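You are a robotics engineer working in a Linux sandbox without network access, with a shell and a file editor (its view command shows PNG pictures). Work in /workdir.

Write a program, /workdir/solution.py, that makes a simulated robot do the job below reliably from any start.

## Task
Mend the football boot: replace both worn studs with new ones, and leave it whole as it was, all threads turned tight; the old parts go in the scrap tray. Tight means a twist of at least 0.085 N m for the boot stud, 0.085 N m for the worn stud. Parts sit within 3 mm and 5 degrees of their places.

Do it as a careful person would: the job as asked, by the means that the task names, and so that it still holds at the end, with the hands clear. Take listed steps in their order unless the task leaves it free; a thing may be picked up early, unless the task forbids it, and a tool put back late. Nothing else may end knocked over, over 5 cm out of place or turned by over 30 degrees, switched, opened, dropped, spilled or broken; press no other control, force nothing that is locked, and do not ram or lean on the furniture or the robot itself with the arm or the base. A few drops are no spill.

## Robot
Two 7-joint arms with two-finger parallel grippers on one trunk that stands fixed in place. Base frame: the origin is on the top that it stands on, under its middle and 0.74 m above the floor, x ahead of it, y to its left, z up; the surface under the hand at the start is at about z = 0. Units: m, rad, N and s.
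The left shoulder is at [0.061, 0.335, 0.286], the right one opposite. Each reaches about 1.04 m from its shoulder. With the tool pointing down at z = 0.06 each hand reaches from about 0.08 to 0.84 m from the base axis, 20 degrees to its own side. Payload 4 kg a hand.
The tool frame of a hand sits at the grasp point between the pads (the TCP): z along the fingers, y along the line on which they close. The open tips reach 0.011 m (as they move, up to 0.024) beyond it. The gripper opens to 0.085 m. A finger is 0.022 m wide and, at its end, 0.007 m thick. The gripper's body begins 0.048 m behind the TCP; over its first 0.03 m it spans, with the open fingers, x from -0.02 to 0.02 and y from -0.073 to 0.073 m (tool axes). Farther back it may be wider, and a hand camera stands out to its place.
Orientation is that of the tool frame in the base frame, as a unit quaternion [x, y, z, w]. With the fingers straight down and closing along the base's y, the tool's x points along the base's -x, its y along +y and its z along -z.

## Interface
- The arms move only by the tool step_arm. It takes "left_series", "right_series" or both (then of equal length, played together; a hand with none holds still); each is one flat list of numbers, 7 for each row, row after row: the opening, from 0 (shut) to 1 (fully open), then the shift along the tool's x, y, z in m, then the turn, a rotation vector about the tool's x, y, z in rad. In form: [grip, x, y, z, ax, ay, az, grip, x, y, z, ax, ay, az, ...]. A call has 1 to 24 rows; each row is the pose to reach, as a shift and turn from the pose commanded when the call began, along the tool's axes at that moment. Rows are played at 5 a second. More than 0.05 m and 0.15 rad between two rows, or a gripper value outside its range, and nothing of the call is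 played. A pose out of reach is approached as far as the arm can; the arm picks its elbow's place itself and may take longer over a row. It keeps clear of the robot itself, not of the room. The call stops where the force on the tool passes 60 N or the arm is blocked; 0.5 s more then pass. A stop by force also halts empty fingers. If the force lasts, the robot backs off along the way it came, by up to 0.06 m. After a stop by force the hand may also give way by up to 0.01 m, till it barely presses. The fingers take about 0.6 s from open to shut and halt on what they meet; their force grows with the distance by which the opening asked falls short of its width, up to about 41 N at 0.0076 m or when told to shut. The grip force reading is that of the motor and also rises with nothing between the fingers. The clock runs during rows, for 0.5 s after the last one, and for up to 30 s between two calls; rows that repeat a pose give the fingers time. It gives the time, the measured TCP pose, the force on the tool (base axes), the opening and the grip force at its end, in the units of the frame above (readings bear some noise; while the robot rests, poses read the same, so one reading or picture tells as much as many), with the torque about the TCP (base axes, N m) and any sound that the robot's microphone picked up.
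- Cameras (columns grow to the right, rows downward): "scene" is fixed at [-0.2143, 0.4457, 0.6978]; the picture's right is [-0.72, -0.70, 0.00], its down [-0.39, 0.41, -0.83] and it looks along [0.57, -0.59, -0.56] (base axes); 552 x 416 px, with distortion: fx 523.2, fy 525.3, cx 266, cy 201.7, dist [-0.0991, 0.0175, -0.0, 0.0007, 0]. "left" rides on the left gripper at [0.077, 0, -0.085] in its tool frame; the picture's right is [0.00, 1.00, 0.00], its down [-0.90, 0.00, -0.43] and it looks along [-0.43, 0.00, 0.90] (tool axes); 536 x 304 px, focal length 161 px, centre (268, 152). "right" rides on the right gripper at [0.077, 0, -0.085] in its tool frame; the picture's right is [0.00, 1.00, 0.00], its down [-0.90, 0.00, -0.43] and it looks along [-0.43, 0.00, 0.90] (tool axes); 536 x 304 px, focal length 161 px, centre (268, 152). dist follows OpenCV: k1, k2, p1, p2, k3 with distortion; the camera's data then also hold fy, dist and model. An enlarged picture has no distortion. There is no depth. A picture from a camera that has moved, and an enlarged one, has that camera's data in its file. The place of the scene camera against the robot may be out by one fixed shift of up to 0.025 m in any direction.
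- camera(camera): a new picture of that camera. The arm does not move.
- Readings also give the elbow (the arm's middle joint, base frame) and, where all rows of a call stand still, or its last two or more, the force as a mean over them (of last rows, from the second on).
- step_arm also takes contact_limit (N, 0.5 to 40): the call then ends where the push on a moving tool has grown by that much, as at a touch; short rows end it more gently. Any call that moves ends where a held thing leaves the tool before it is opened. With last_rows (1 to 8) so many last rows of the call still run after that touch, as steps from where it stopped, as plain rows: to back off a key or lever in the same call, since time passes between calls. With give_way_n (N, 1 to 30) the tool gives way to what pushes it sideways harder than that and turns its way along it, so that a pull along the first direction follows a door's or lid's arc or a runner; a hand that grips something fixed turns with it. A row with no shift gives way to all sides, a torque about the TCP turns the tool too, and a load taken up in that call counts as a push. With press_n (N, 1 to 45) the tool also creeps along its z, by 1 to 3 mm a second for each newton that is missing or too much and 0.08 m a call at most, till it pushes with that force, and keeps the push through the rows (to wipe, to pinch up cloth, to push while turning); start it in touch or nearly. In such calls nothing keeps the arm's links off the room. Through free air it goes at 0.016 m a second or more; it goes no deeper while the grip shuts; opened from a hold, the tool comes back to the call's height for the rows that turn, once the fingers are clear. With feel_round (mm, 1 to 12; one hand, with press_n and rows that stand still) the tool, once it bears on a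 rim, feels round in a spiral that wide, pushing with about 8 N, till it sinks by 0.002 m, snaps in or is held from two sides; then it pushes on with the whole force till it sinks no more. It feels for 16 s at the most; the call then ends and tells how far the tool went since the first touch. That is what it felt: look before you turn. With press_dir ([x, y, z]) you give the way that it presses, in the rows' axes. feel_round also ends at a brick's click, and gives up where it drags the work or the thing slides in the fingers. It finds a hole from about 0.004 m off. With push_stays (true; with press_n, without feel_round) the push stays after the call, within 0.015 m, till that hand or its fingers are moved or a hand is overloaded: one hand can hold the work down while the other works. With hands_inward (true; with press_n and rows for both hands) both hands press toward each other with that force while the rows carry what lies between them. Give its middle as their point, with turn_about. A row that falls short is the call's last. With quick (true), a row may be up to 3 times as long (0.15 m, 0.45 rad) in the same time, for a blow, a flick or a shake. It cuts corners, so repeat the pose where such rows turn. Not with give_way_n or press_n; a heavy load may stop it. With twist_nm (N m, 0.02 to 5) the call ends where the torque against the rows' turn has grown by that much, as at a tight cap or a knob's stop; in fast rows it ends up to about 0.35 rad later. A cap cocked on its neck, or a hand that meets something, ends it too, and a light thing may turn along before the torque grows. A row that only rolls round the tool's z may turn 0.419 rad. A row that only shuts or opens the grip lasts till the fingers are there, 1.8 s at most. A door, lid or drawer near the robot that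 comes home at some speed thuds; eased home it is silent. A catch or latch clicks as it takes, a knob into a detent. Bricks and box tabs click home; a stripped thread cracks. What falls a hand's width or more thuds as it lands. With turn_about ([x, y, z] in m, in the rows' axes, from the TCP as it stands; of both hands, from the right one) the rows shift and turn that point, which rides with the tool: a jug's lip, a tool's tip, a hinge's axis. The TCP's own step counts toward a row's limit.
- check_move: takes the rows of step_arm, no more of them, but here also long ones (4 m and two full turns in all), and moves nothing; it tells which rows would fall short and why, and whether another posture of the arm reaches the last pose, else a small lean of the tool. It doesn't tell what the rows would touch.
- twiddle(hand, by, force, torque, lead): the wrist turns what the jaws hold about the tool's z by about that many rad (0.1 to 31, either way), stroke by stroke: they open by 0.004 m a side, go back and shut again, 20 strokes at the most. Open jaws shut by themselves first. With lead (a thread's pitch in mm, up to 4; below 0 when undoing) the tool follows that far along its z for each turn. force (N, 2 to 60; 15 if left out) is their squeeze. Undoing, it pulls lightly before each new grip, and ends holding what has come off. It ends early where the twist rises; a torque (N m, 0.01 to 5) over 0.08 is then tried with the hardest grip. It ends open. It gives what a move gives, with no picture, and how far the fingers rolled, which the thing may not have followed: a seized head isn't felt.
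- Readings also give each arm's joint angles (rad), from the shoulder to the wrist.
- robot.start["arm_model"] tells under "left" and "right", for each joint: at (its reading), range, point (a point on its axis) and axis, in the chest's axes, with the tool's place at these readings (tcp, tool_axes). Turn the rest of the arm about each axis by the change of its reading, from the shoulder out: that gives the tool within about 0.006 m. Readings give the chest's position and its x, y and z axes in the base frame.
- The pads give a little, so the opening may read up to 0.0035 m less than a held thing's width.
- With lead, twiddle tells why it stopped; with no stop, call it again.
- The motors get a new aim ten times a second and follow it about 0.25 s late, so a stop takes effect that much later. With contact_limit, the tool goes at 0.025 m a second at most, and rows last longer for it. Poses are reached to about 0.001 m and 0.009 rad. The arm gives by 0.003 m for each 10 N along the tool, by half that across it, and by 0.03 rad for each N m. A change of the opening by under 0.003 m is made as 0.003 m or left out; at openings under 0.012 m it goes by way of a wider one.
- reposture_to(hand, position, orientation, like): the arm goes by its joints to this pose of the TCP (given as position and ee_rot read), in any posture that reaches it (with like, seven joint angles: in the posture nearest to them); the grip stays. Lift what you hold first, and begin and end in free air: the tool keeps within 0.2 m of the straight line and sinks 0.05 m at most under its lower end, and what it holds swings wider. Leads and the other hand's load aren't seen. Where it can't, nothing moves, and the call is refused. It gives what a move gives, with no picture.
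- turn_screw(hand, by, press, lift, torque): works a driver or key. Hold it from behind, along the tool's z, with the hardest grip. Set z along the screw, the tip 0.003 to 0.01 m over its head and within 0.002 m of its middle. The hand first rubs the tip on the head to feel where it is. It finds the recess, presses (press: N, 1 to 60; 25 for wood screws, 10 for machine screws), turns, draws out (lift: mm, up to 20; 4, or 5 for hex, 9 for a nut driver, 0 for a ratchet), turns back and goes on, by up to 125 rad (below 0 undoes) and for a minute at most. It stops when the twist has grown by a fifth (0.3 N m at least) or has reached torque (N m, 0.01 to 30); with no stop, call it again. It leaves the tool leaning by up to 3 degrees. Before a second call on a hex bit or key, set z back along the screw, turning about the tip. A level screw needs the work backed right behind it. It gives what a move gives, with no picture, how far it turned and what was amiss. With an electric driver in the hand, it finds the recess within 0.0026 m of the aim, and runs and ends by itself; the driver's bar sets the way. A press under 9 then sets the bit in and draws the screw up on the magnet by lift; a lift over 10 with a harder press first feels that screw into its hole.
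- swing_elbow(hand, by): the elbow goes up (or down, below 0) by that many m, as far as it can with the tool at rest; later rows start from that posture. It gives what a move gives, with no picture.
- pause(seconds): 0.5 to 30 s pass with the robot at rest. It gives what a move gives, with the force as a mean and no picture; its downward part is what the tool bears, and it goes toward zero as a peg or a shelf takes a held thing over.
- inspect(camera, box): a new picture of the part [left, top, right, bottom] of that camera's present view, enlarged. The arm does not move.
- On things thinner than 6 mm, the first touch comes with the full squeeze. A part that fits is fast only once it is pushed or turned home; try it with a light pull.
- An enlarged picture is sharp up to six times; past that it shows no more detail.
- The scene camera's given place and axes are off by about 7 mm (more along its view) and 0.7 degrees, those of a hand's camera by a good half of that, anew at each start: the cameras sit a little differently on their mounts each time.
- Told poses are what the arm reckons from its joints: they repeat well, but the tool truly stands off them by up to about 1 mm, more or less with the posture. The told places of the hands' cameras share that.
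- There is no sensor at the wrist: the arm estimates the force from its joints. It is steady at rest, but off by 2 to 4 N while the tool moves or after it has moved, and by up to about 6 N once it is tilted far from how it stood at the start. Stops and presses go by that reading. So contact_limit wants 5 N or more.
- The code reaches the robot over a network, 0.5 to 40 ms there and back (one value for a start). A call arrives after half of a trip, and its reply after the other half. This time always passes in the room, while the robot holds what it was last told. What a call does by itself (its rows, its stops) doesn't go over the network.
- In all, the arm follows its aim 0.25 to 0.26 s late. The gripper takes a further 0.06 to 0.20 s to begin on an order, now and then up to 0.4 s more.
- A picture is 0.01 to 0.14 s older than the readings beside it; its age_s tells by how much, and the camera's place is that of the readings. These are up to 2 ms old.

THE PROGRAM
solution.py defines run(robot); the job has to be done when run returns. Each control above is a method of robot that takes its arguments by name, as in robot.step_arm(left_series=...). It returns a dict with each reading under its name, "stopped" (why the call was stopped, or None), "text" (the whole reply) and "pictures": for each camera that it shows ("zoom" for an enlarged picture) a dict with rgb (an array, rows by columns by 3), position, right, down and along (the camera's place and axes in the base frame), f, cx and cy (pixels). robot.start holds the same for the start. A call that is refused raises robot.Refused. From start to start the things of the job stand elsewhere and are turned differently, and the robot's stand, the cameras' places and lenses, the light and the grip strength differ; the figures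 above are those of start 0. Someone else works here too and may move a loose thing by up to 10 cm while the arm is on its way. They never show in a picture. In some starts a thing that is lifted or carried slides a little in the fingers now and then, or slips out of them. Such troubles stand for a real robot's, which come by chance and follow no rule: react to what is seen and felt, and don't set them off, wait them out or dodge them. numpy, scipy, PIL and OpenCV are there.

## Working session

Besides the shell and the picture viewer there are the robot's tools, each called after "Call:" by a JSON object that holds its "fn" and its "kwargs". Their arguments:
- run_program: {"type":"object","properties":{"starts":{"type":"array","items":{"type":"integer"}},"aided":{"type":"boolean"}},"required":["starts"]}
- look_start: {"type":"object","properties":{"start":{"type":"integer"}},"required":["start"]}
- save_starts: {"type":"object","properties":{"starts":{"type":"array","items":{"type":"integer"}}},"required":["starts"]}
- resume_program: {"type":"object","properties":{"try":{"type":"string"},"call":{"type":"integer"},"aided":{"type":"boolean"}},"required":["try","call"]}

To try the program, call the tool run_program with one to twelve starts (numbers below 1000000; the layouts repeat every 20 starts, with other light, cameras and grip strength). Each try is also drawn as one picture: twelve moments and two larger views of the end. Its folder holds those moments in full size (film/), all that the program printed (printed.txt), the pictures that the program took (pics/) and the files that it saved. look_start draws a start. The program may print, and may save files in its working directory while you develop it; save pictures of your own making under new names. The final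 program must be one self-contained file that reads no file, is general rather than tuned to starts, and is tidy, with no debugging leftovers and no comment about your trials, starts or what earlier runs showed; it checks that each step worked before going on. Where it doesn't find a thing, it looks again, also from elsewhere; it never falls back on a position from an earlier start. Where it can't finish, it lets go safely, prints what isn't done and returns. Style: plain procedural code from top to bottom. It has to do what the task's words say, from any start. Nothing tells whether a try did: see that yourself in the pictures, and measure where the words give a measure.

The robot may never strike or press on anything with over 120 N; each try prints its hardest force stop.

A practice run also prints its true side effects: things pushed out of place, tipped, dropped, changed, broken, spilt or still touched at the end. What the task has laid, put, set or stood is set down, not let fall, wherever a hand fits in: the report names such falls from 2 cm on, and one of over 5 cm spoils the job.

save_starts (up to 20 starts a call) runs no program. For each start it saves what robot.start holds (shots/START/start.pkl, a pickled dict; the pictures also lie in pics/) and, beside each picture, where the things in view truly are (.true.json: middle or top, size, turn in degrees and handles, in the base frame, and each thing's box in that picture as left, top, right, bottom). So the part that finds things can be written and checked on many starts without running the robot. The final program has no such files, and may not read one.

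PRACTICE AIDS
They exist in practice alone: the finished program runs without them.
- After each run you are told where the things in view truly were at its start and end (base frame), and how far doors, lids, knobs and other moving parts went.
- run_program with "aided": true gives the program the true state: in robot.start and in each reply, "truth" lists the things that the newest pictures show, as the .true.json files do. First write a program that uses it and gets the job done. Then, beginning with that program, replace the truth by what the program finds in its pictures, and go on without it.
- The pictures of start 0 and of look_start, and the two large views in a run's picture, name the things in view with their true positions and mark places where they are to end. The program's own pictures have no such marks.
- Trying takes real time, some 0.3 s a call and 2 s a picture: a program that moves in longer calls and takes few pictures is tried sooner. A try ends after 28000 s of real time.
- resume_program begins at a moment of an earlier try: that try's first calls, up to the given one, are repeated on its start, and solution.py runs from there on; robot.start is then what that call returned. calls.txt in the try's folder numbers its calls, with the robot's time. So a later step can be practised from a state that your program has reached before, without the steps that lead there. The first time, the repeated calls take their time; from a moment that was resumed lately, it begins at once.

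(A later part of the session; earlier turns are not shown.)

View /workdir/my/all_scene_1.png

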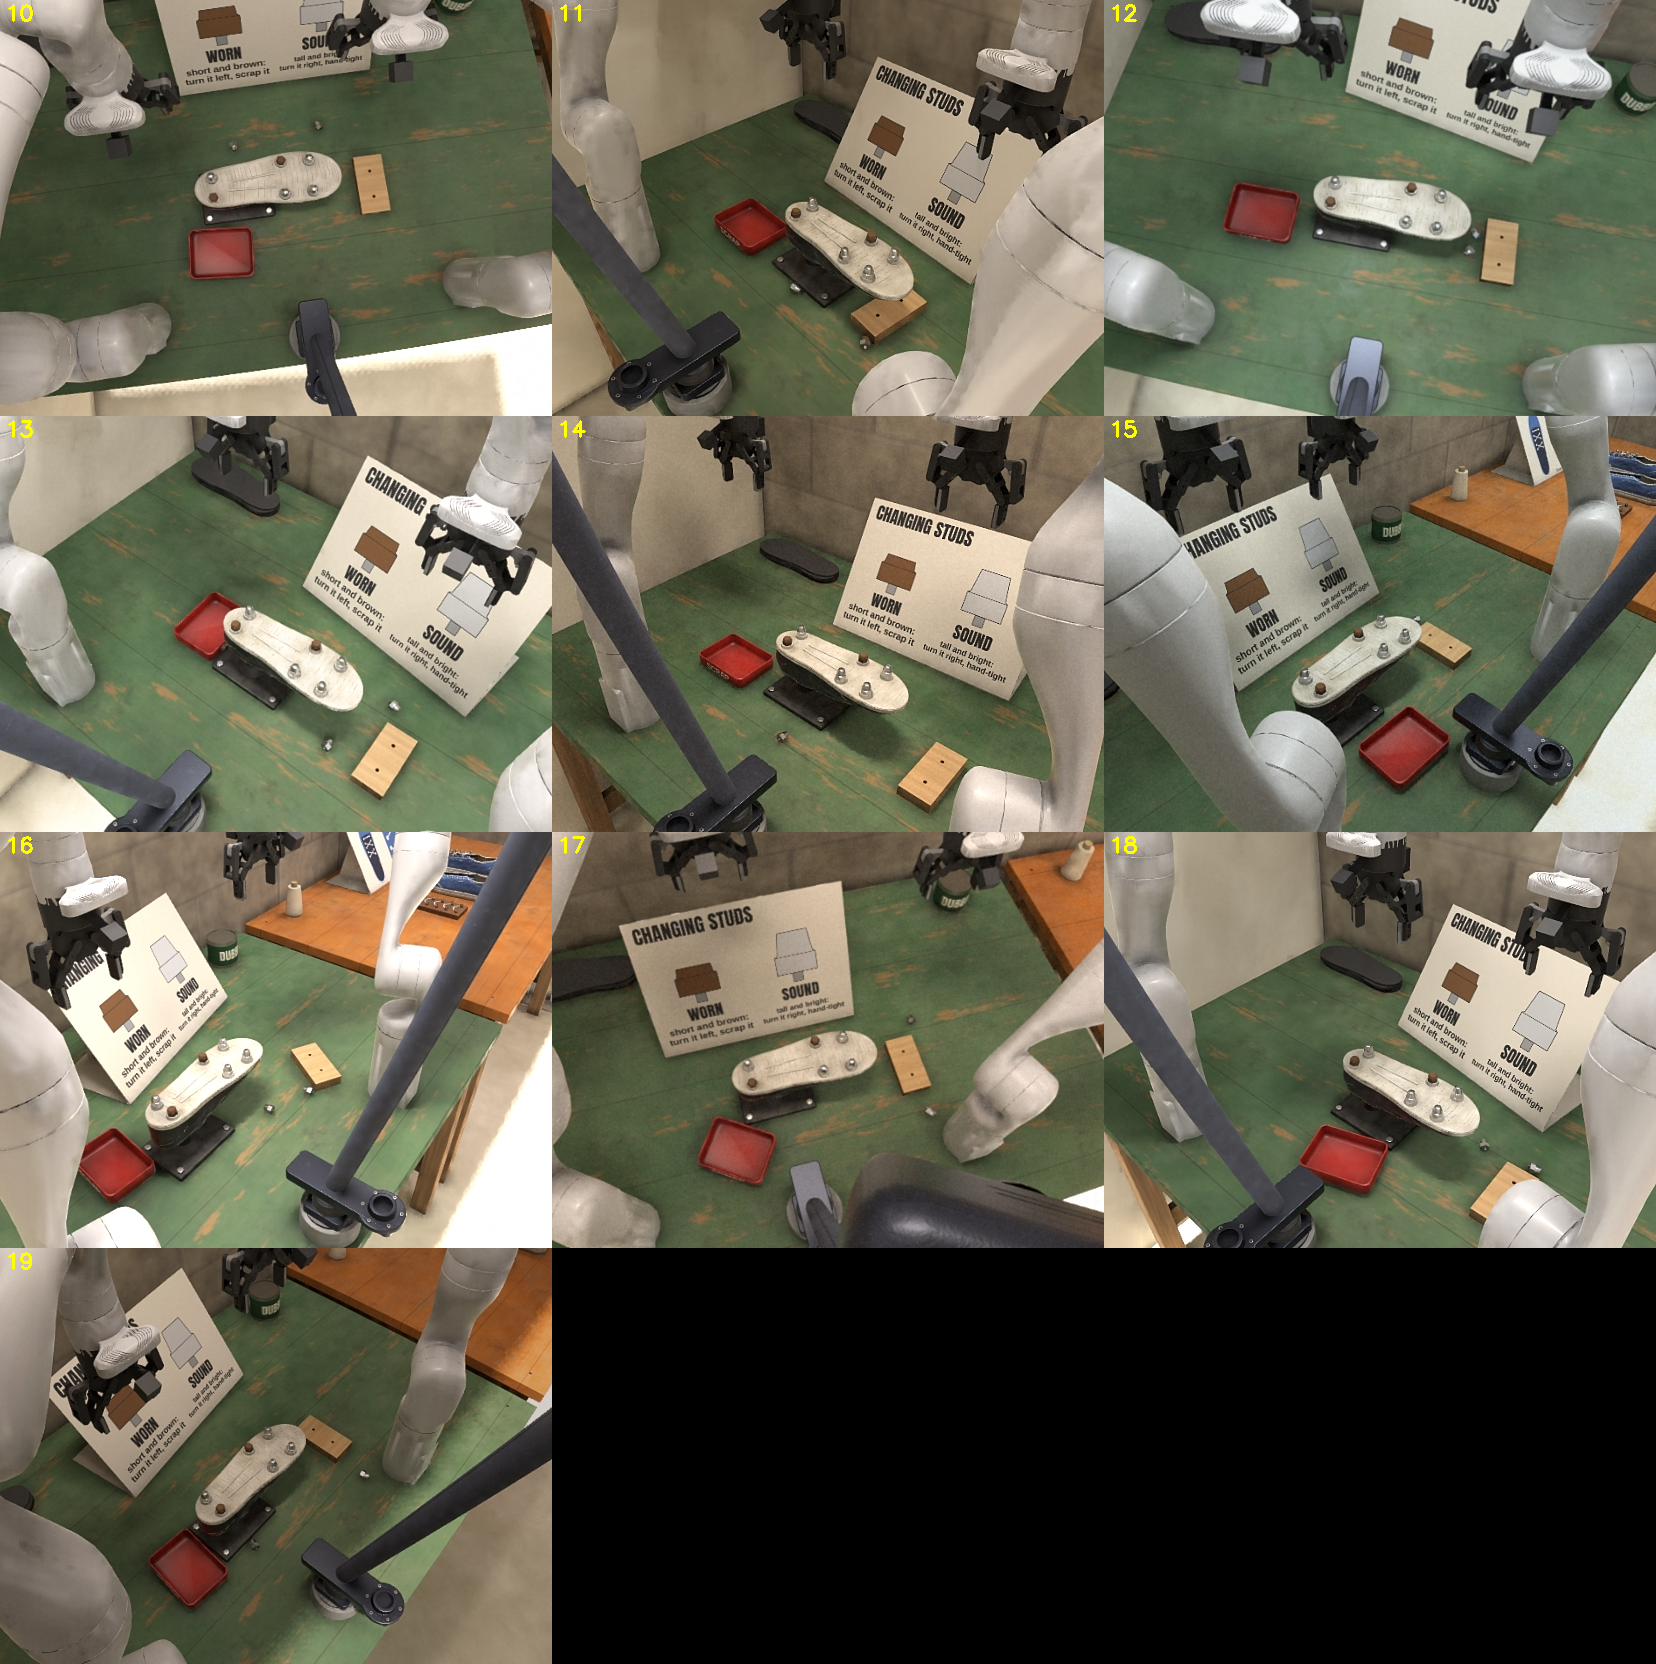

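```bash
cd /workdir; cat > my/plan.py <<'E'
import json,pickle,cv2,numpy as np
S=900
def px(x,y): return (int(300-(y+0.05)*S*0.75),int(400-x*S*0.75))
ims=[]
for s in range(20):
    seen={}
    for c in ['scene','left','right']:
        for t in json.load(open(f'shots/{s}/pics/000_{c}.true.json'))['things']:
            if 'centre' in t: seen[(t['name'],tuple(t['centre']))]=t
    im=np.full((420,600,3),255,np.uint8)
    for k,t in seen.items():
        c=np.array(t['centre'][:2]);a=np.radians(t['yaw']);u=np.array([np.cos(a),np.sin(a)]);v=np.array([-u[1],u[0]])
        sx,sy=t['size'][:2]
        if t['name']=='stud holder': sx,sy=sx,sy
        col={'boot stud':(255,0,0),'worn stud':(0,80,160),'scrap tray':(0,0,255),'stud holder':(0,180,220)}.get(t['name'],(100,100,100))
        P=[px(*(c+u*i*sx/2+v*j*sy/2)) for i,j in[(1,1),(1,-1),(-1,-1),(-1,1)]]
        cv2.polylines(im,[np.array(P)],True,col,2 if t['centre'][2]<0.01 else 1)
        if t['name']=='worn stud' and t['centre'][2]>0.1:
            pass
    w=sorted([t['centre'] for t in seen.values() if t['name']=='worn stud'])
    o=np.array(w[0][:2])+[0.02,-0.104]
    cv2.ellipse(im,px(o[0],o[1]-0.003),(int(0.135*S*.75),int(0.047*S*.75)),0,0,360,(0,0,0),1)
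    cv2.circle(im,px(0,0),int(0.05*S*.75),(0,0,0),2)
    for y in(-.33,.33):cv2.circle(im,px(0.06,y),int(0.047*S*.75),(0,0,0),2)
    cv2.putText(im,str(s),(5,20),0,0.7,(0,0,0),2)
    ims.append(cv2.resize(im,None,fx=.75,fy=.75,interpolation=cv2.INTER_AREA))
cv2.imwrite('my/plan.png',np.vstack([np.hstack(ims[i*4:i*4+4]) for i in range(5)]))
E
python3 my/plan.py
```

```text
(no output)
```

View /workdir/my/plan.png

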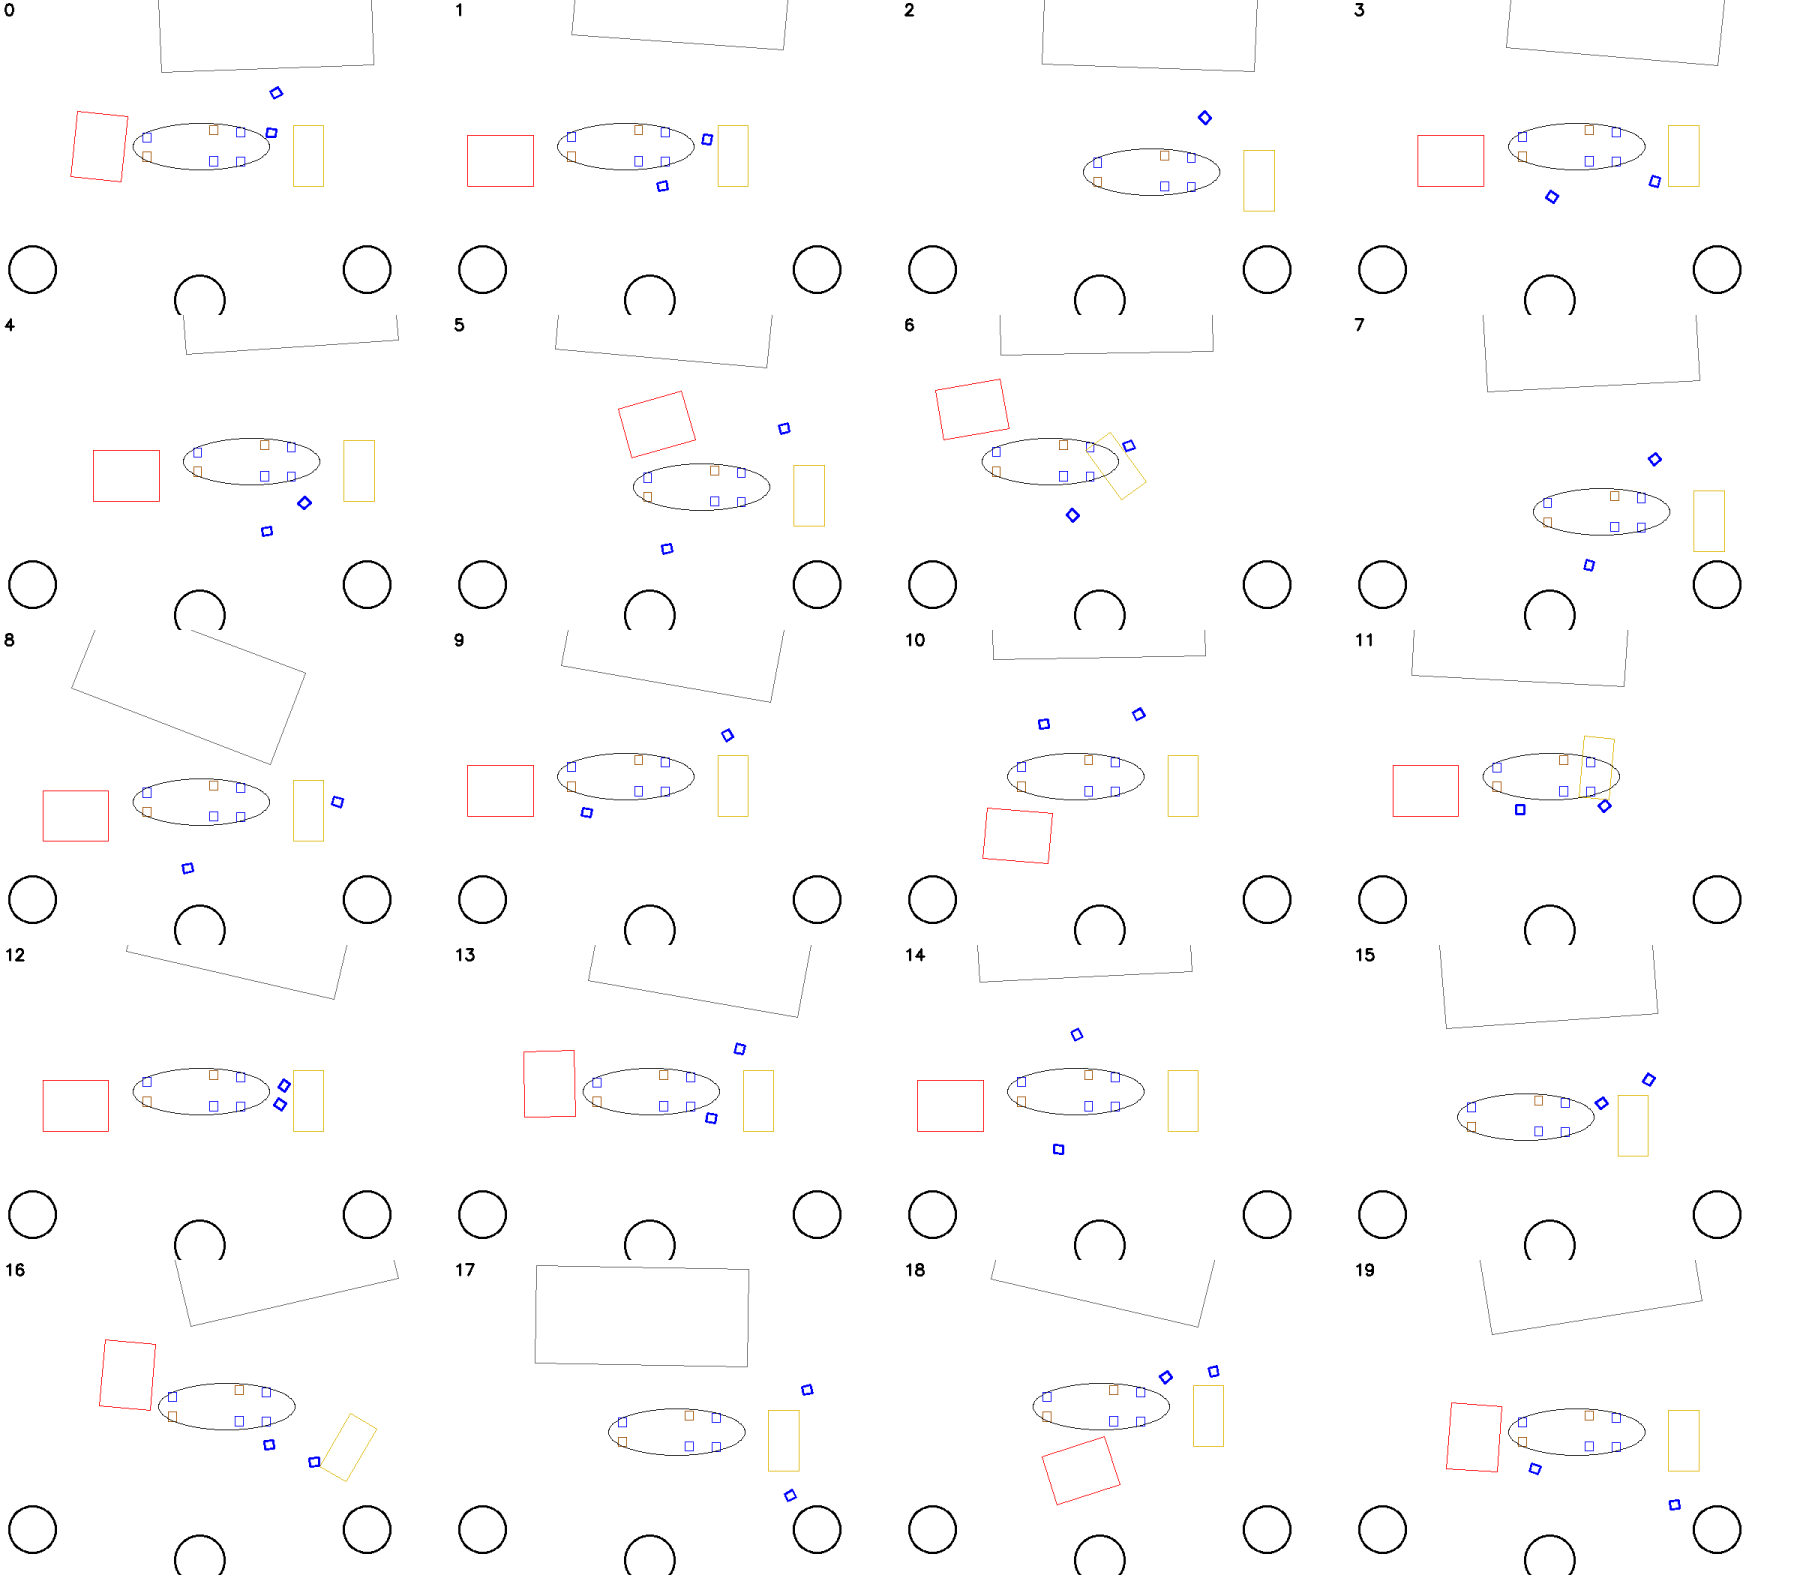

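```bash
cd /workdir; cat > my/base.py <<'E'
import numpy as np, cv2, pickle
from scipy.spatial.transform import Rotation as Rot
np.set_printoptions(precision=4, suppress=True, linewidth=160)
S = {}
def note(r):
    S['r'] = r
    return r
def pose(h):
    r = S['r']
    return np.array(r[h+'_position']), Rot.from_quat(r[h+'_ee_rot']).as_matrix()
def down(yaw=0.0, tilt=0.0):
    return (Rot.from_euler('z', yaw, degrees=True)*Rot.from_quat([0,1,0,0])*Rot.from_euler('y', tilt, degrees=True)).as_matrix()
def move(h, p=None, R=None, gap=None, step=0.04, turn=0.14, hold=0, **kw):
    if gap is not None: S[h+'g'] = gap/0.085
    for it in range(6):
        p0, R0 = pose(h)
        if p is None: p = p0
        if R is None: R = R0
        d = R0.T@(np.array(p)-p0); w = Rot.from_matrix(R0.T@R).as_rotvec()
        n = max(1, int(np.ceil(max(np.linalg.norm(d)/step, np.linalg.norm(w)/turn))))
        m = min(n, 24-hold)
        rows = [[S[h+'g'], *(d*k/n), *(w*k/n)] for k in range(1, m+1)]
        rows += [rows[-1]]*hold
        r = note(S['robot'].step_arm(**{h+'_series': [float(v) for row in rows for v in row]}, **kw))
        if m == n or r['stopped']: break
    p1, R1 = pose(h)
    print('move', h, p1, 'err mm', (p1-p)*1000, 'deg %.2f' % np.degrees(Rot.from_matrix(R.T@R1).magnitude()), 'gap', r[h+'_finger_gap'], r[h+'_gripper_force'], 'F', r[h+'_force'], r[h+'_torque'], r['stopped'], list(r['pictures']))
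    return r
def project(c, P):
    d = np.array(P)-c['position']
    z = d@c['along']
    return np.stack([c['cx']+c['f']*(d@c['right'])/z, c['cy']+c['f']*(d@c['down'])/z], -1)
def save(name, pic):
    pickle.dump((pic, {k: v for k, v in S['r'].items() if k != 'pictures'}), open(name+'.pkl', 'wb'))
    cv2.imwrite(name+'.png', pic['rgb'][:, :, ::-1])
def shot(h, name):
    r = S['robot'].camera(camera=h); save(name, r['pictures'][h]); return r['pictures'][h]
def nominal(h):
    p, R = pose(h)
    return dict(position=p+R@[0.077,0,-0.085], right=R@[0,1,0], down=R@[-0.902,0,-0.432], along=R@[-0.432,0,0.902], f=161., cx=268., cy=152.)
def zoom(h, P, name, w=45):
    u, v = project(nominal(h), P)
    r = S['robot'].inspect(camera=h, box=[int(u-w), int(v-w*0.75), int(u+w), int(v+w*0.75)])
    pic = r['pictures']['zoom']; save(name, pic)
    print(name, {k: (v.shape if k == 'rgb' else v) for k, v in pic.items()})
    return pic
def init(robot):
    S['robot'] = robot; note(robot.start)
    for h in ('left', 'right'): S[h+'g'] = min(1, robot.start[h+'_finger_gap']/0.085)
E
cat > my/e1.py <<'E'
def run(robot):
    init(robot)
    print(dir(robot))
    r = move('right', [0.335,-0.028,0.20], down(0))
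    print(r['text']); print(r.keys())
    shot('right','a0')
    zoom('right',[0.335,-0.028,0.13],'a1')
    print(S['r']['text'])
    zoom('right',[0.274,-0.028,0.13],'a2',30)
    move('right', [0.40,-0.17,0.20], down(0))
    move('right', [0.40,-0.19,0.06], down(-40), gap=0.03)
    shot('right','b0')
    zoom('right',[0.409,-0.151,0.008],'b1',30)
    zoom('right',[0.33,-0.142,0.008],'b2',30)
    zoom('right',[0.3,-0.215,0.02],'b3',80)
    shot('scene','b4')
E
cat my/base.py my/e1.py > solution.py
```

```text
(no output)
```

Call:
{"fn": "run_program", "kwargs": {"starts": [0], "aided": true}}

```text
start 0: the program ran to its end; ended at 6 s after 11 calls; force stops 0; side effects: none; picture: runs/002_start0/film.png
truly, at the start (base frame, m): boot stud middle [0.409, -0.151, 0.008], turned 122.0 degrees; boot stud middle [0.321, 0.104, 0.13], turned 180.0 degrees; boot stud middle [0.274, -0.028, 0.13], turned 180.0 degrees; boot stud middle [0.33, -0.142, 0.008], turned -92.0 degrees; boot stud middle [0.273, -0.081, 0.13], turned 180.0 degrees; boot stud middle [0.331, -0.081, 0.13], turned 180.0 degrees; worn stud middle [0.283, 0.104, 0.127], turned 180.0 degrees; worn stud middle [0.335, -0.028, 0.127], turned 180.0 degrees; scrap tin top [0.303, 0.198, 0.004], turned -6.0 degrees; stud chart middle [0.554, -0.131, 0.133], turned -88.0 degrees; stud holder middle [0.285, -0.215, 0.011], turned -90.0 degrees; scrap tray middle [0.303, 0.198, 0.014], turned -6.0 degrees
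truly, at the end (base frame, m): boot stud middle [0.409, -0.151, 0.008], turned 122.0 degrees; boot stud middle [0.321, 0.104, 0.13], turned 180.0 degrees; boot stud middle [0.274, -0.028, 0.13], turned 180.0 degrees; boot stud middle [0.33, -0.142, 0.008], turned -92.0 degrees; boot stud middle [0.273, -0.081, 0.13], turned 180.0 degrees; boot stud middle [0.331, -0.081, 0.13], turned 180.0 degrees; worn stud middle [0.283, 0.104, 0.127], turned 180.0 degrees; worn stud middle [0.335, -0.028, 0.127], turned 180.0 degrees; scrap tin top [0.303, 0.198, 0.004], turned -6.0 degrees; stud holder middle [0.285, -0.215, 0.011], turned -90.0 degrees; stud chart middle [0.554, -0.131, 0.133], turned -88.0 degrees; scrap tray middle [0.303, 0.198, 0.014], turned -6.0 degrees
t_gripper_force', 'right_joint angles', 'right_elbow', "right joints allow a turn about the tool's z of", 'chest position', 'chest axes', 'truth', 'pictures'])
a1 {'position': array([ 0.2573, -0.0282,  0.2855]), 'right': array([0.0032, 1.    , 0.0017]), 'down': array([ 0.9018, -0.0036,  0.4321]), 'along': array([ 0.4321,  0.0002, -0.9018]), 'f': 730.3, 'cx': 272.5, 'cy': 145.2, 'age_s': 0.055, 'rgb': (304, 536, 3)}
time: 2.7
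left_position: [0.3532, 0.1287, 0.3763]
left_ee_rot: [0.001, 1.0, 0.0, 0.0]
left_force: [0.0, 0.0, 0.1]
left_torque: [-0.02, -0.01, 0.0]
left_finger_gap: 0.0852
left_gripper_force: 0.1
left_joint angles: [0.241, 0.12, -0.41, 1.518, 0.049, 1.513, 2.491]
left_elbow: [0.1078, 0.3241, 0.704]
right_position: [0.3349, -0.028, 0.2001]
right_ee_rot: [0.002, 1.0, 0.001, 0.001]
right_force: [-1.9, 0.1, 0.3]
right_torque: [-0.13, -0.3, -0.07]
right_finger_gap: 0.0852
right_gripper_force: 0.1
right_joint angles: [0.183, 0.527, -0.949, 1.773, 0.48, 1.089, 1.838]
right_elbow: [0.265, -0.3002, 0.652]
right joints allow a turn about the tool's z of: [6.283, -1.92]
chest position: [-0.0001, -0.0001, 0.2859]
chest axes: [[1.0, 0.0, 0.0], [0.0, 1.0, 0.0], [0.0, 0.0, 1.0]]
a2 {'position': array([ 0.2573, -0.0282,  0.2855]), 'right': array([0.0032, 1.    , 0.0018]), 'down': array([ 0.9018, -0.0036,  0.4321]), 'along': array([ 0.4321,  0.0002, -0.9018]), 'f': 1087.3, 'cx': 274.8, 'cy': 547.2, 'age_s': 0.042, 'rgb': (304, 536, 3)}
move right [ 0.4016 -0.1699  0.2006] err mm [1.6 0.1 0.6] deg 0.34 gap 0.0852 0.0 F [-1.4, -0.6, 1.2] [0.12, -0.2, 0.14] None []
move right [ 0.3994 -0.1902  0.0597] err mm [-0.6 -0.2 -0.3] deg 0.26 gap 0.0304 0.1 F [-1.4, 2.0, 1.5] [-0.33, -0.13, 0.15] None []
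b1 {'position': array([ 0.3399, -0.1412,  0.1457]), 'right': array([ 0.6403,  0.7681, -0.0017]), 'down': array([ 0.6946, -0.5781,  0.4282]), 'along': array([ 0.3279, -0.2754, -0.9037]), 'f': 1087.3, 'cx': 4.5, 'cy': 195.9, 'age_s': 0.044, 'rgb': (304, 536, 3)}
b2 {'position': array([ 0.3399, -0.1412,  0.1457]), 'right': array([ 0.6403,  0.7681, -0.0016]), 'down': array([ 0.6946, -0.5781,  0.4283]), 'along': array([ 0.328 , -0.2753, -0.9036]), 'f': 1087.3, 'cx': 335.6, 'cy': 743.1, 'age_s': 0.054, 'rgb': (304, 536, 3)}
b3 {'position': array([ 0.3398, -0.1412,  0.1458]), 'right': array([ 0.6401,  0.7683, -0.0016]), 'down': array([ 0.6947, -0.5779,  0.4284]), 'along': array([ 0.3282, -0.2753, -0.9036]), 'f': 407.7, 'cx': 549.2, 'cy': 286.3, 'age_s': 0.04, 'rgb': (304, 536, 3)}
```

```bash
cd /workdir; ls -R runs/002_start0 | head -70; head -c 2500 runs/002_start0/printed.txt; cat runs/002_start0/calls.txt; cat > my/mont.py <<'E'
import sys,cv2,numpy as np
out,cols,sc=sys.argv[1],int(sys.argv[2]),float(sys.argv[3])
ims=[cv2.imread(f) for f in sys.argv[4:]]
H=max(i.shape[0] for i in ims);W=max(i.shape[1] for i in ims)
o=[]
for f,i in zip(sys.argv[4:],ims):
    c=np.zeros((H,W,3),np.uint8);c[:i.shape[0],:i.shape[1]]=i
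    c=cv2.resize(c,None,fx=sc,fy=sc,interpolation=cv2.INTER_CUBIC if sc>1 else cv2.INTER_AREA)
    cv2.putText(c,f.split('/')[-1][:-4],(3,14),0,0.5,(0,255,255),1);o.append(c)
while len(o)%cols:o.append(o[0]*0)
cv2.imwrite(out,np.vstack([np.hstack(o[i:i+cols]) for i in range(0,len(o),cols)]))
E
python3 my/mont.py my/m.png 3 1 $(find runs/002_start0 -name '[ab][0-9].png' | sort)
```

```text
runs/002_start0:
a0.pkl
a0.png
a1.pkl
a1.png
a2.pkl
a2.png
b0.pkl
b0.png
b1.pkl
b1.png
b2.pkl
b2.png
b3.pkl
b3.png
b4.pkl
b4.png
calls.txt
film
film.png
pics
printed.txt
solution.py

runs/002_start0/film:
00_0s.png
01_0s.png
02_6s.png
03_6s.png
04_6s.png
05_6s.png
06_6s.png
07_6s.png
08_6s.png
09_6s.png
10_6s.png
11_6s.png

runs/002_start0/pics:
000_left.json
000_left.png
000_right.json
000_right.png
000_scene.json
000_scene.png
002_right.json
002_right.png
003_zoom.json
003_zoom.png
004_zoom.json
004_zoom.png
008_right.json
008_right.png
009_zoom.json
009_zoom.png
010_zoom.json
010_zoom.png
011_zoom.json
011_zoom.png
012_scene.json
012_scene.png
['Refused', '__class__', '__copy__', '__deepcopy__', '__delattr__', '__dict__', '__dir__', '__doc__', '__eq__', '__firstlineno__', '__format__', '__ge__', '__getattr__', '__getattribute__', '__getstate__', '__gt__', '__hash__', '__init__', '__init_subclass__', '__le__', '__lt__', '__module__', '__ne__', '__new__', '__reduce__', '__reduce_ex__', '__repr__', '__setattr__', '__sizeof__', '__static_attributes__', '__str__', '__subclasshook__', '__weakref__', '_answer', '_n', 'start']
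move right [ 0.3349 -0.028   0.2001] err mm [-0.1  0.   0.1] deg 0.28 gap 0.0852 0.1 F [-1.9, 0.1, 0.3] [-0.13, -0.3, -0.07] None []
time: 2.7
left_position: [0.3532, 0.1287, 0.3763]
left_ee_rot: [0.001, 1.0, 0.0, 0.0]
left_force: [0.0, 0.0, 0.1]
left_torque: [-0.02, -0.01, 0.0]
left_finger_gap: 0.0852
left_gripper_force: 0.1
left_joint angles: [0.241, 0.12, -0.41, 1.518, 0.049, 1.513, 2.491]
left_elbow: [0.1078, 0.3241, 0.704]
right_position: [0.3349, -0.028, 0.2001]
right_ee_rot: [0.002, 1.0, 0.001, 0.001]
right_force: [-1.9, 0.1, 0.3]
right_torque: [-0.13, -0.3, -0.07]
right_finger_gap: 0.0852
right_gripper_force: 0.1
right_joint angles: [0.183, 0.527, -0.949, 1.773, 0.48, 1.089, 1.838]
right_elbow: [0.265, -0.3002, 0.652]
right joints allow a turn about the tool's z of: [6.283, -1.92]
chest position: [-0.0001, -0.0001, 0.2859]
chest axes: [[1.0, 0.0, 0.0], [0.0, 1.0, 0.0], [0.0, 0.0, 1.0]]
dict_keys(['stopped', 'text', 'time', 'left_position', 'left_ee_rot', 'left_force', 'left_torque', 'left_finger_gap', 'left_gripper_force', 'left_joint angles', 'left_elbow', 'right_position', 'right_ee_rot', 'right_force', 'right_torque', 'right_finger_gap', 'right_gripper_force', 'right_joint angles', 'right_elbow', "right joints allow a turn about the tool's z of", 'chest position', 'chest axes', 'truth', 'pictures'])
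a1 {'position': array([ 0.2573, -0.0282,  0.2855]), 'right': array([0.0032, 1.    , 0.0017]), 'down': array([ 0.9018, -0.0036,  0.4321]), 'along': array([ 0.4321,  0.0002, -0.9018]), 'f': 730.3, 'cx': 272.5, 'cy': 145.2, 'age_s': 0.055, 'rgb': (304, 536, 3)}
time: 2.7
left_position: [0.3532, 0.1287, 0.3763]
left_ee_rot: [0.001, 1.0, 0.0, 0.0]
left_force: [0.0, 0.0, 0.1]
left_torque: [-0.02, -0.01, 0.0]
left_finger_gap: 0.0852
left_gripper_force: 0.1
left_joint angles: [0.241, 0.12, -0.41, 1.518, 0.049, 1.513, 2.491]
left_elbow: [0.1078, 0.3241, 0.704]
right_position: [0.3349, -0.028, 0.2001]
right_ee_rot: [0.002, 1.0, 0.001, 0.001]
right_force: [-1.9, 0.1, 0.3]
right_torque:1 2.7 s step_arm
2 2.7 s camera
3 2.7 s inspect
4 2.7 s inspect
5 4.2 s step_arm
6 5.9 s step_arm
7 5.9 s camera
8 5.9 s inspect
9 5.9 s inspect
10 6.0 s inspect
11 6.0 s camera
```

View /workdir/my/m.png

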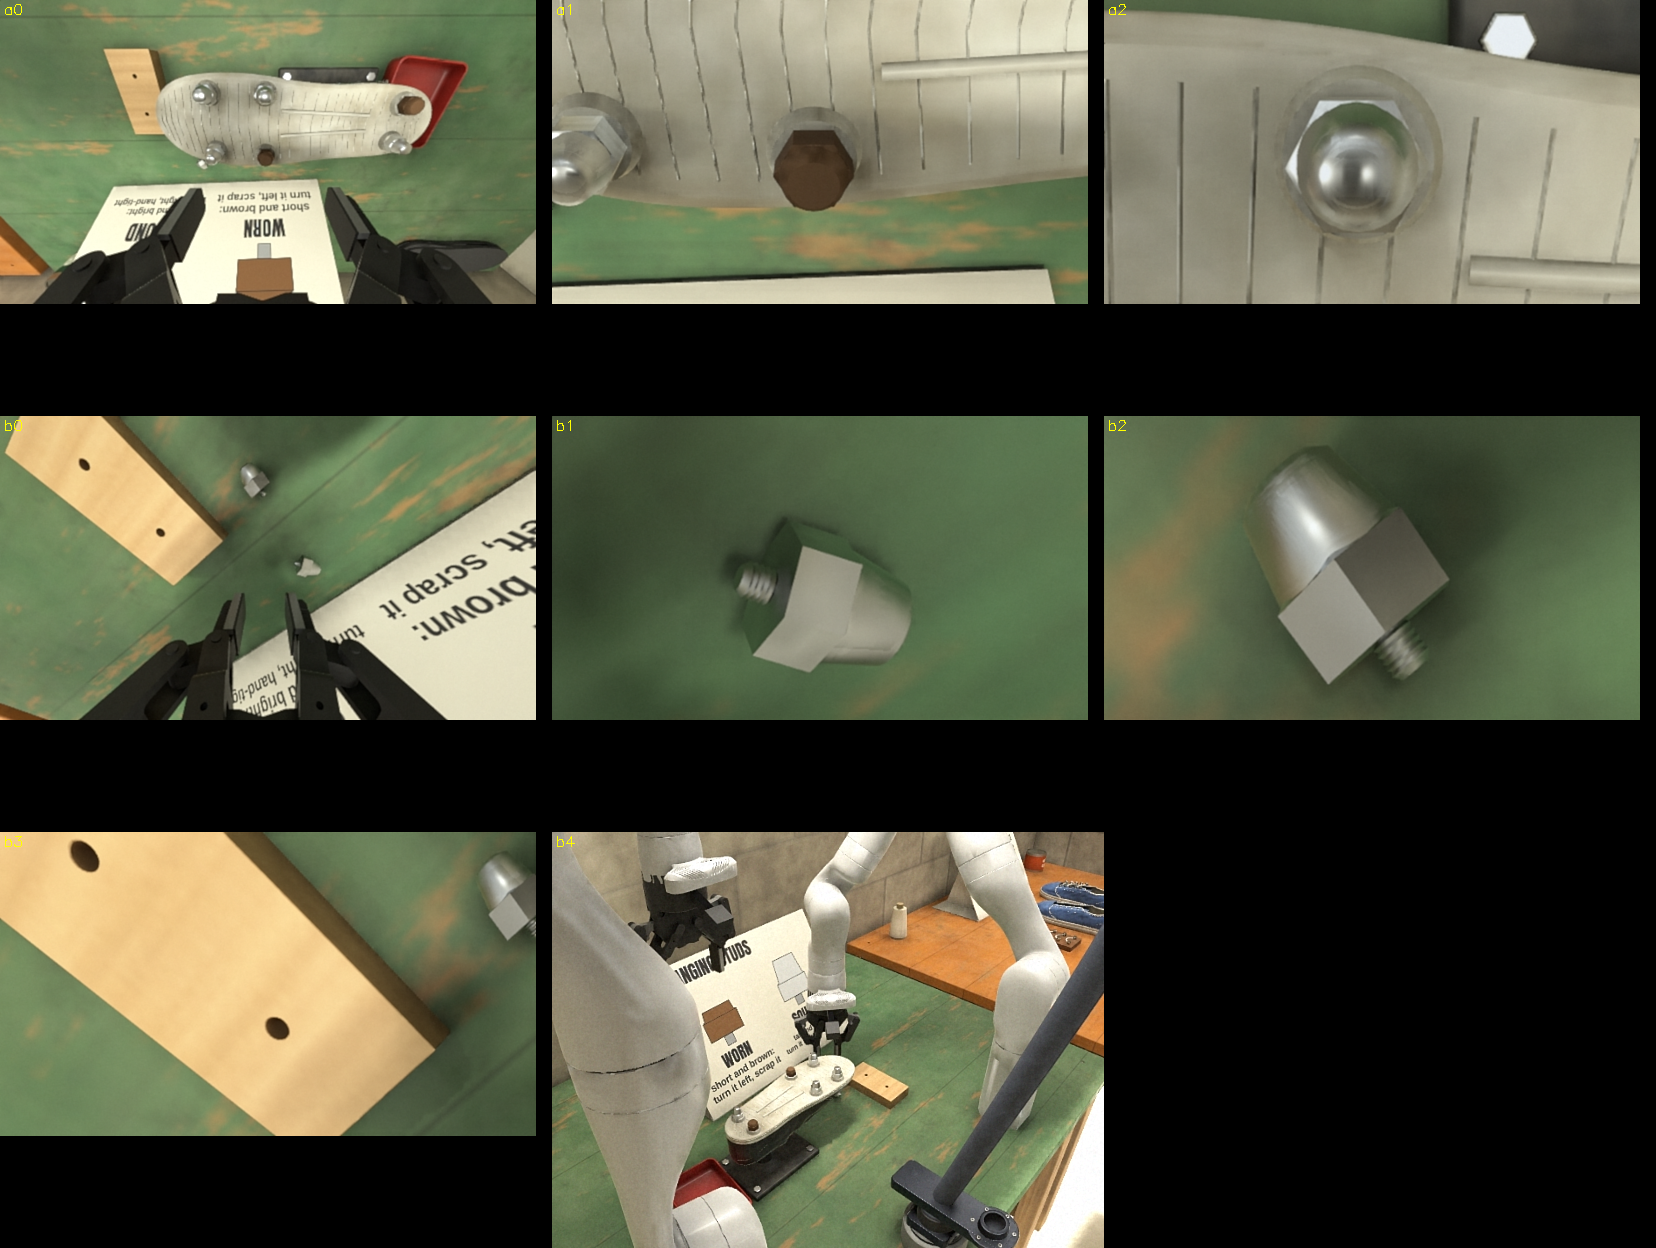

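```bash
cd /workdir; cat >> my/base.py <<'E'
def short(r, h):
    print('  >', ' | '.join(l for l in r['text'].split('\n') if not l.startswith(('chest', 'left' if h == 'right' else 'right')) and 'joint' not in l and 'elbow' not in l))
def truth(h=None):
    r = S['robot'].camera(camera=h or 'scene')
    for t in r['truth'] if isinstance(r['truth'], list) else r['truth']['things']:
        if t['name'].endswith('stud'): print('   T', t['name'], t['centre'], t['yaw'], t['tilt'], t['foot_top_z'])
    return r
E
cat > my/e2.py <<'E'
def run(robot):
    init(robot)
    move('left', [0.33,0.35,0.3], down(0))
    move('right', [0.33,-0.33,0.25], down(0), gap=0.016)
    move('right', [0.33,-0.33,0.035])
    r=move('right', [0.33,-0.33,0.015], contact_limit=6, step=0.001); short(r,'right')
    short(note(robot.pause(seconds=0.5)),'right')
    move('right', [0.33,-0.33,0.25])
    move('right', [0.30,0.03,0.25])
    move('right', [0.30,0.03,0.155])
    r=move('right', [0.30,0.03,0.135], contact_limit=6, step=0.001); short(r,'right')
    short(note(robot.pause(seconds=0.5)),'right')
    move('right', [0.335,-0.028,0.20], down(-30), gap=0.03)
    move('right', [0.335,-0.028,0.1495], down(-30))
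    move('right', [0.335,-0.028,0.1495], down(-30))
    zoom('right',[0.335,-0.028,0.13],'a0',40)
    r=move('right', gap=0.0, hold=3); short(r,'right')
    zoom('right',[0.335,-0.028,0.13],'a1',40)
    for i in range(3):
        r=note(robot.twiddle(hand='right',by=-20,force=30,lead=-1.0)); short(r,'right')
        zoom('right',[0.335,-0.028,0.13],'b%d'%i,40)
        if r['right_finger_gap']<0.018: break
    p,R=pose('right')
    move('right',p+[0,0,0.03],gap=0)
    zoom('right',[0.335,-0.028,0.124],'c0',40)
    zoom('right',p+[0,0,0.01],'c1',40)
    truth()
E
cat my/base.py my/e2.py > solution.py
```

```text
(no output)
```

Call:
{"fn": "run_program", "kwargs": {"starts": [0], "aided": true}}

```text
start 0: the program ran to its end; ended at 212 s after 26 calls; force stops 0; side effects: worn stud is still touched; picture: runs/003_start0/film.png
truly, at the start (base frame, m): boot stud middle [0.409, -0.151, 0.008], turned 122.0 degrees; boot stud middle [0.321, 0.104, 0.13], turned 180.0 degrees; boot stud middle [0.274, -0.028, 0.13], turned 180.0 degrees; boot stud middle [0.33, -0.142, 0.008], turned -92.0 degrees; boot stud middle [0.273, -0.081, 0.13], turned 180.0 degrees; boot stud middle [0.331, -0.081, 0.13], turned 180.0 degrees; worn stud middle [0.283, 0.104, 0.127], turned 180.0 degrees; worn stud middle [0.335, -0.028, 0.127], turned 180.0 degrees; scrap tin top [0.303, 0.198, 0.004], turned -6.0 degrees; stud chart middle [0.554, -0.131, 0.133], turned -88.0 degrees; stud holder middle [0.285, -0.215, 0.011], turned -90.0 degrees; scrap tray middle [0.303, 0.198, 0.014], turned -6.0 degrees
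truly, at the end (base frame, m): boot stud middle [0.409, -0.151, 0.008], turned 122.0 degrees; boot stud middle [0.321, 0.104, 0.13], turned 180.0 degrees; boot stud middle [0.274, -0.028, 0.13], turned 180.0 degrees; boot stud middle [0.33, -0.142, 0.008], turned -92.0 degrees; boot stud middle [0.273, -0.081, 0.13], turned 180.0 degrees; boot stud middle [0.331, -0.081, 0.13], turned 180.0 degrees; worn stud middle [0.283, 0.104, 0.127], turned 180.0 degrees; worn stud middle [0.335, -0.028, 0.167], turned -54.0 degrees; scrap tin top [0.303, 0.198, 0.004], turned -6.0 degrees; stud chart middle [0.554, -0.131, 0.133], turned -88.0 degrees; stud holder middle [0.285, -0.215, 0.011], turned -90.0 degrees; scrap tray middle [0.303, 0.198, 0.014], turned -6.0 degrees
'right': array([-0.9999, -0.0121, -0.0028]), 'down': array([-0.0121,  0.9021,  0.4315]), 'along': array([-0.0026,  0.4315, -0.9021]), 'f': 815.5, 'cx': 268.0, 'cy': 5.1, 'age_s': 0.051, 'rgb': (304, 536, 3)}
  > time: 159.6 | right_position: [0.3355, -0.0281, 0.1525] | right_ee_rot: [0.71, -0.704, -0.001, 0.005] | right_force: [-0.5, -0.7, 0.1] | right_mean force: [-0.54, -0.66, 0.09] | right_torque: [0.19, -0.11, -0.05] | right_finger_gap: 0.0276 | right_gripper_force: 0.1 | fingers rolled: -12.566 | strokes: 5
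b1 {'position': array([ 0.3364, -0.1048,  0.2382]), 'right': array([-0.9999, -0.0094,  0.0086]), 'down': array([-0.0048,  0.9052,  0.4251]), 'along': array([-0.0118,  0.425 , -0.9051]), 'f': 815.5, 'cx': 268.0, 'cy': 10.1, 'age_s': 0.047, 'rgb': (304, 536, 3)}
  > time: 211.7 | right_position: [0.336, -0.0281, 0.1597] | right_ee_rot: [0.71, -0.705, -0.002, 0.005] | right_force: [-1.6, 0.7, 0.0] | right_torque: [-0.2, -0.44, -0.03] | right_finger_gap: 0.0184 | right_gripper_force: 40.7 | fingers rolled: -9.425 | strokes: 4 | stopped: it has come off its thread and is still held
b2 {'position': array([ 0.3364, -0.1049,  0.2453]), 'right': array([-0.9999, -0.0073,  0.007 ]), 'down': array([-0.0036,  0.9043,  0.4267]), 'along': array([-0.0095,  0.4267, -0.9044]), 'f': 815.5, 'cx': 268.0, 'cy': 35.5, 'age_s': 0.055, 'rgb': (304, 536, 3)}
move right [ 0.3359 -0.0281  0.1896] err mm [-0.1  0.  -0.1] deg 0.00 gap 0.0184 41.0 F [-1.4, -0.9, 1.9] [0.12, -0.29, -0.01] None []
c0 {'position': array([ 0.3364, -0.1051,  0.275 ]), 'right': array([-0.9999, -0.0073,  0.0071]), 'down': array([-0.0035,  0.9041,  0.4272]), 'along': array([-0.0095,  0.4271, -0.9042]), 'f': 815.5, 'cx': 268.0, 'cy': 131.7, 'age_s': 0.032, 'rgb': (304, 536, 3)}
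c1 {'position': array([ 0.3364, -0.1051,  0.275 ]), 'right': array([-0.9999, -0.0074,  0.0071]), 'down': array([-0.0036,  0.9042,  0.4271]), 'along': array([-0.0095,  0.4271, -0.9042]), 'f': 815.5, 'cx': 273.1, 'cy': -0.0, 'age_s': 0.052, 'rgb': (304, 536, 3)}
   T boot stud [0.409, -0.151, 0.008] 122.0 90 [0.0, 0.016]
   T boot stud [0.321, 0.104, 0.13] 180.0 0 [0.119, 0.141]
   T boot stud [0.274, -0.028, 0.13] 180.0 0 [0.119, 0.141]
   T boot stud [0.33, -0.142, 0.008] -92.0 90 [0.0, 0.016]
   T boot stud [0.273, -0.081, 0.13] 180.0 0 [0.119, 0.141]
   T boot stud [0.331, -0.081, 0.13] 180.0 0 [0.119, 0.141]
   T worn stud [0.283, 0.104, 0.127] 180.0 0 [0.119, 0.136]
   T worn stud [0.335, -0.028, 0.167] -54.0 1 [0.158, 0.176]
```

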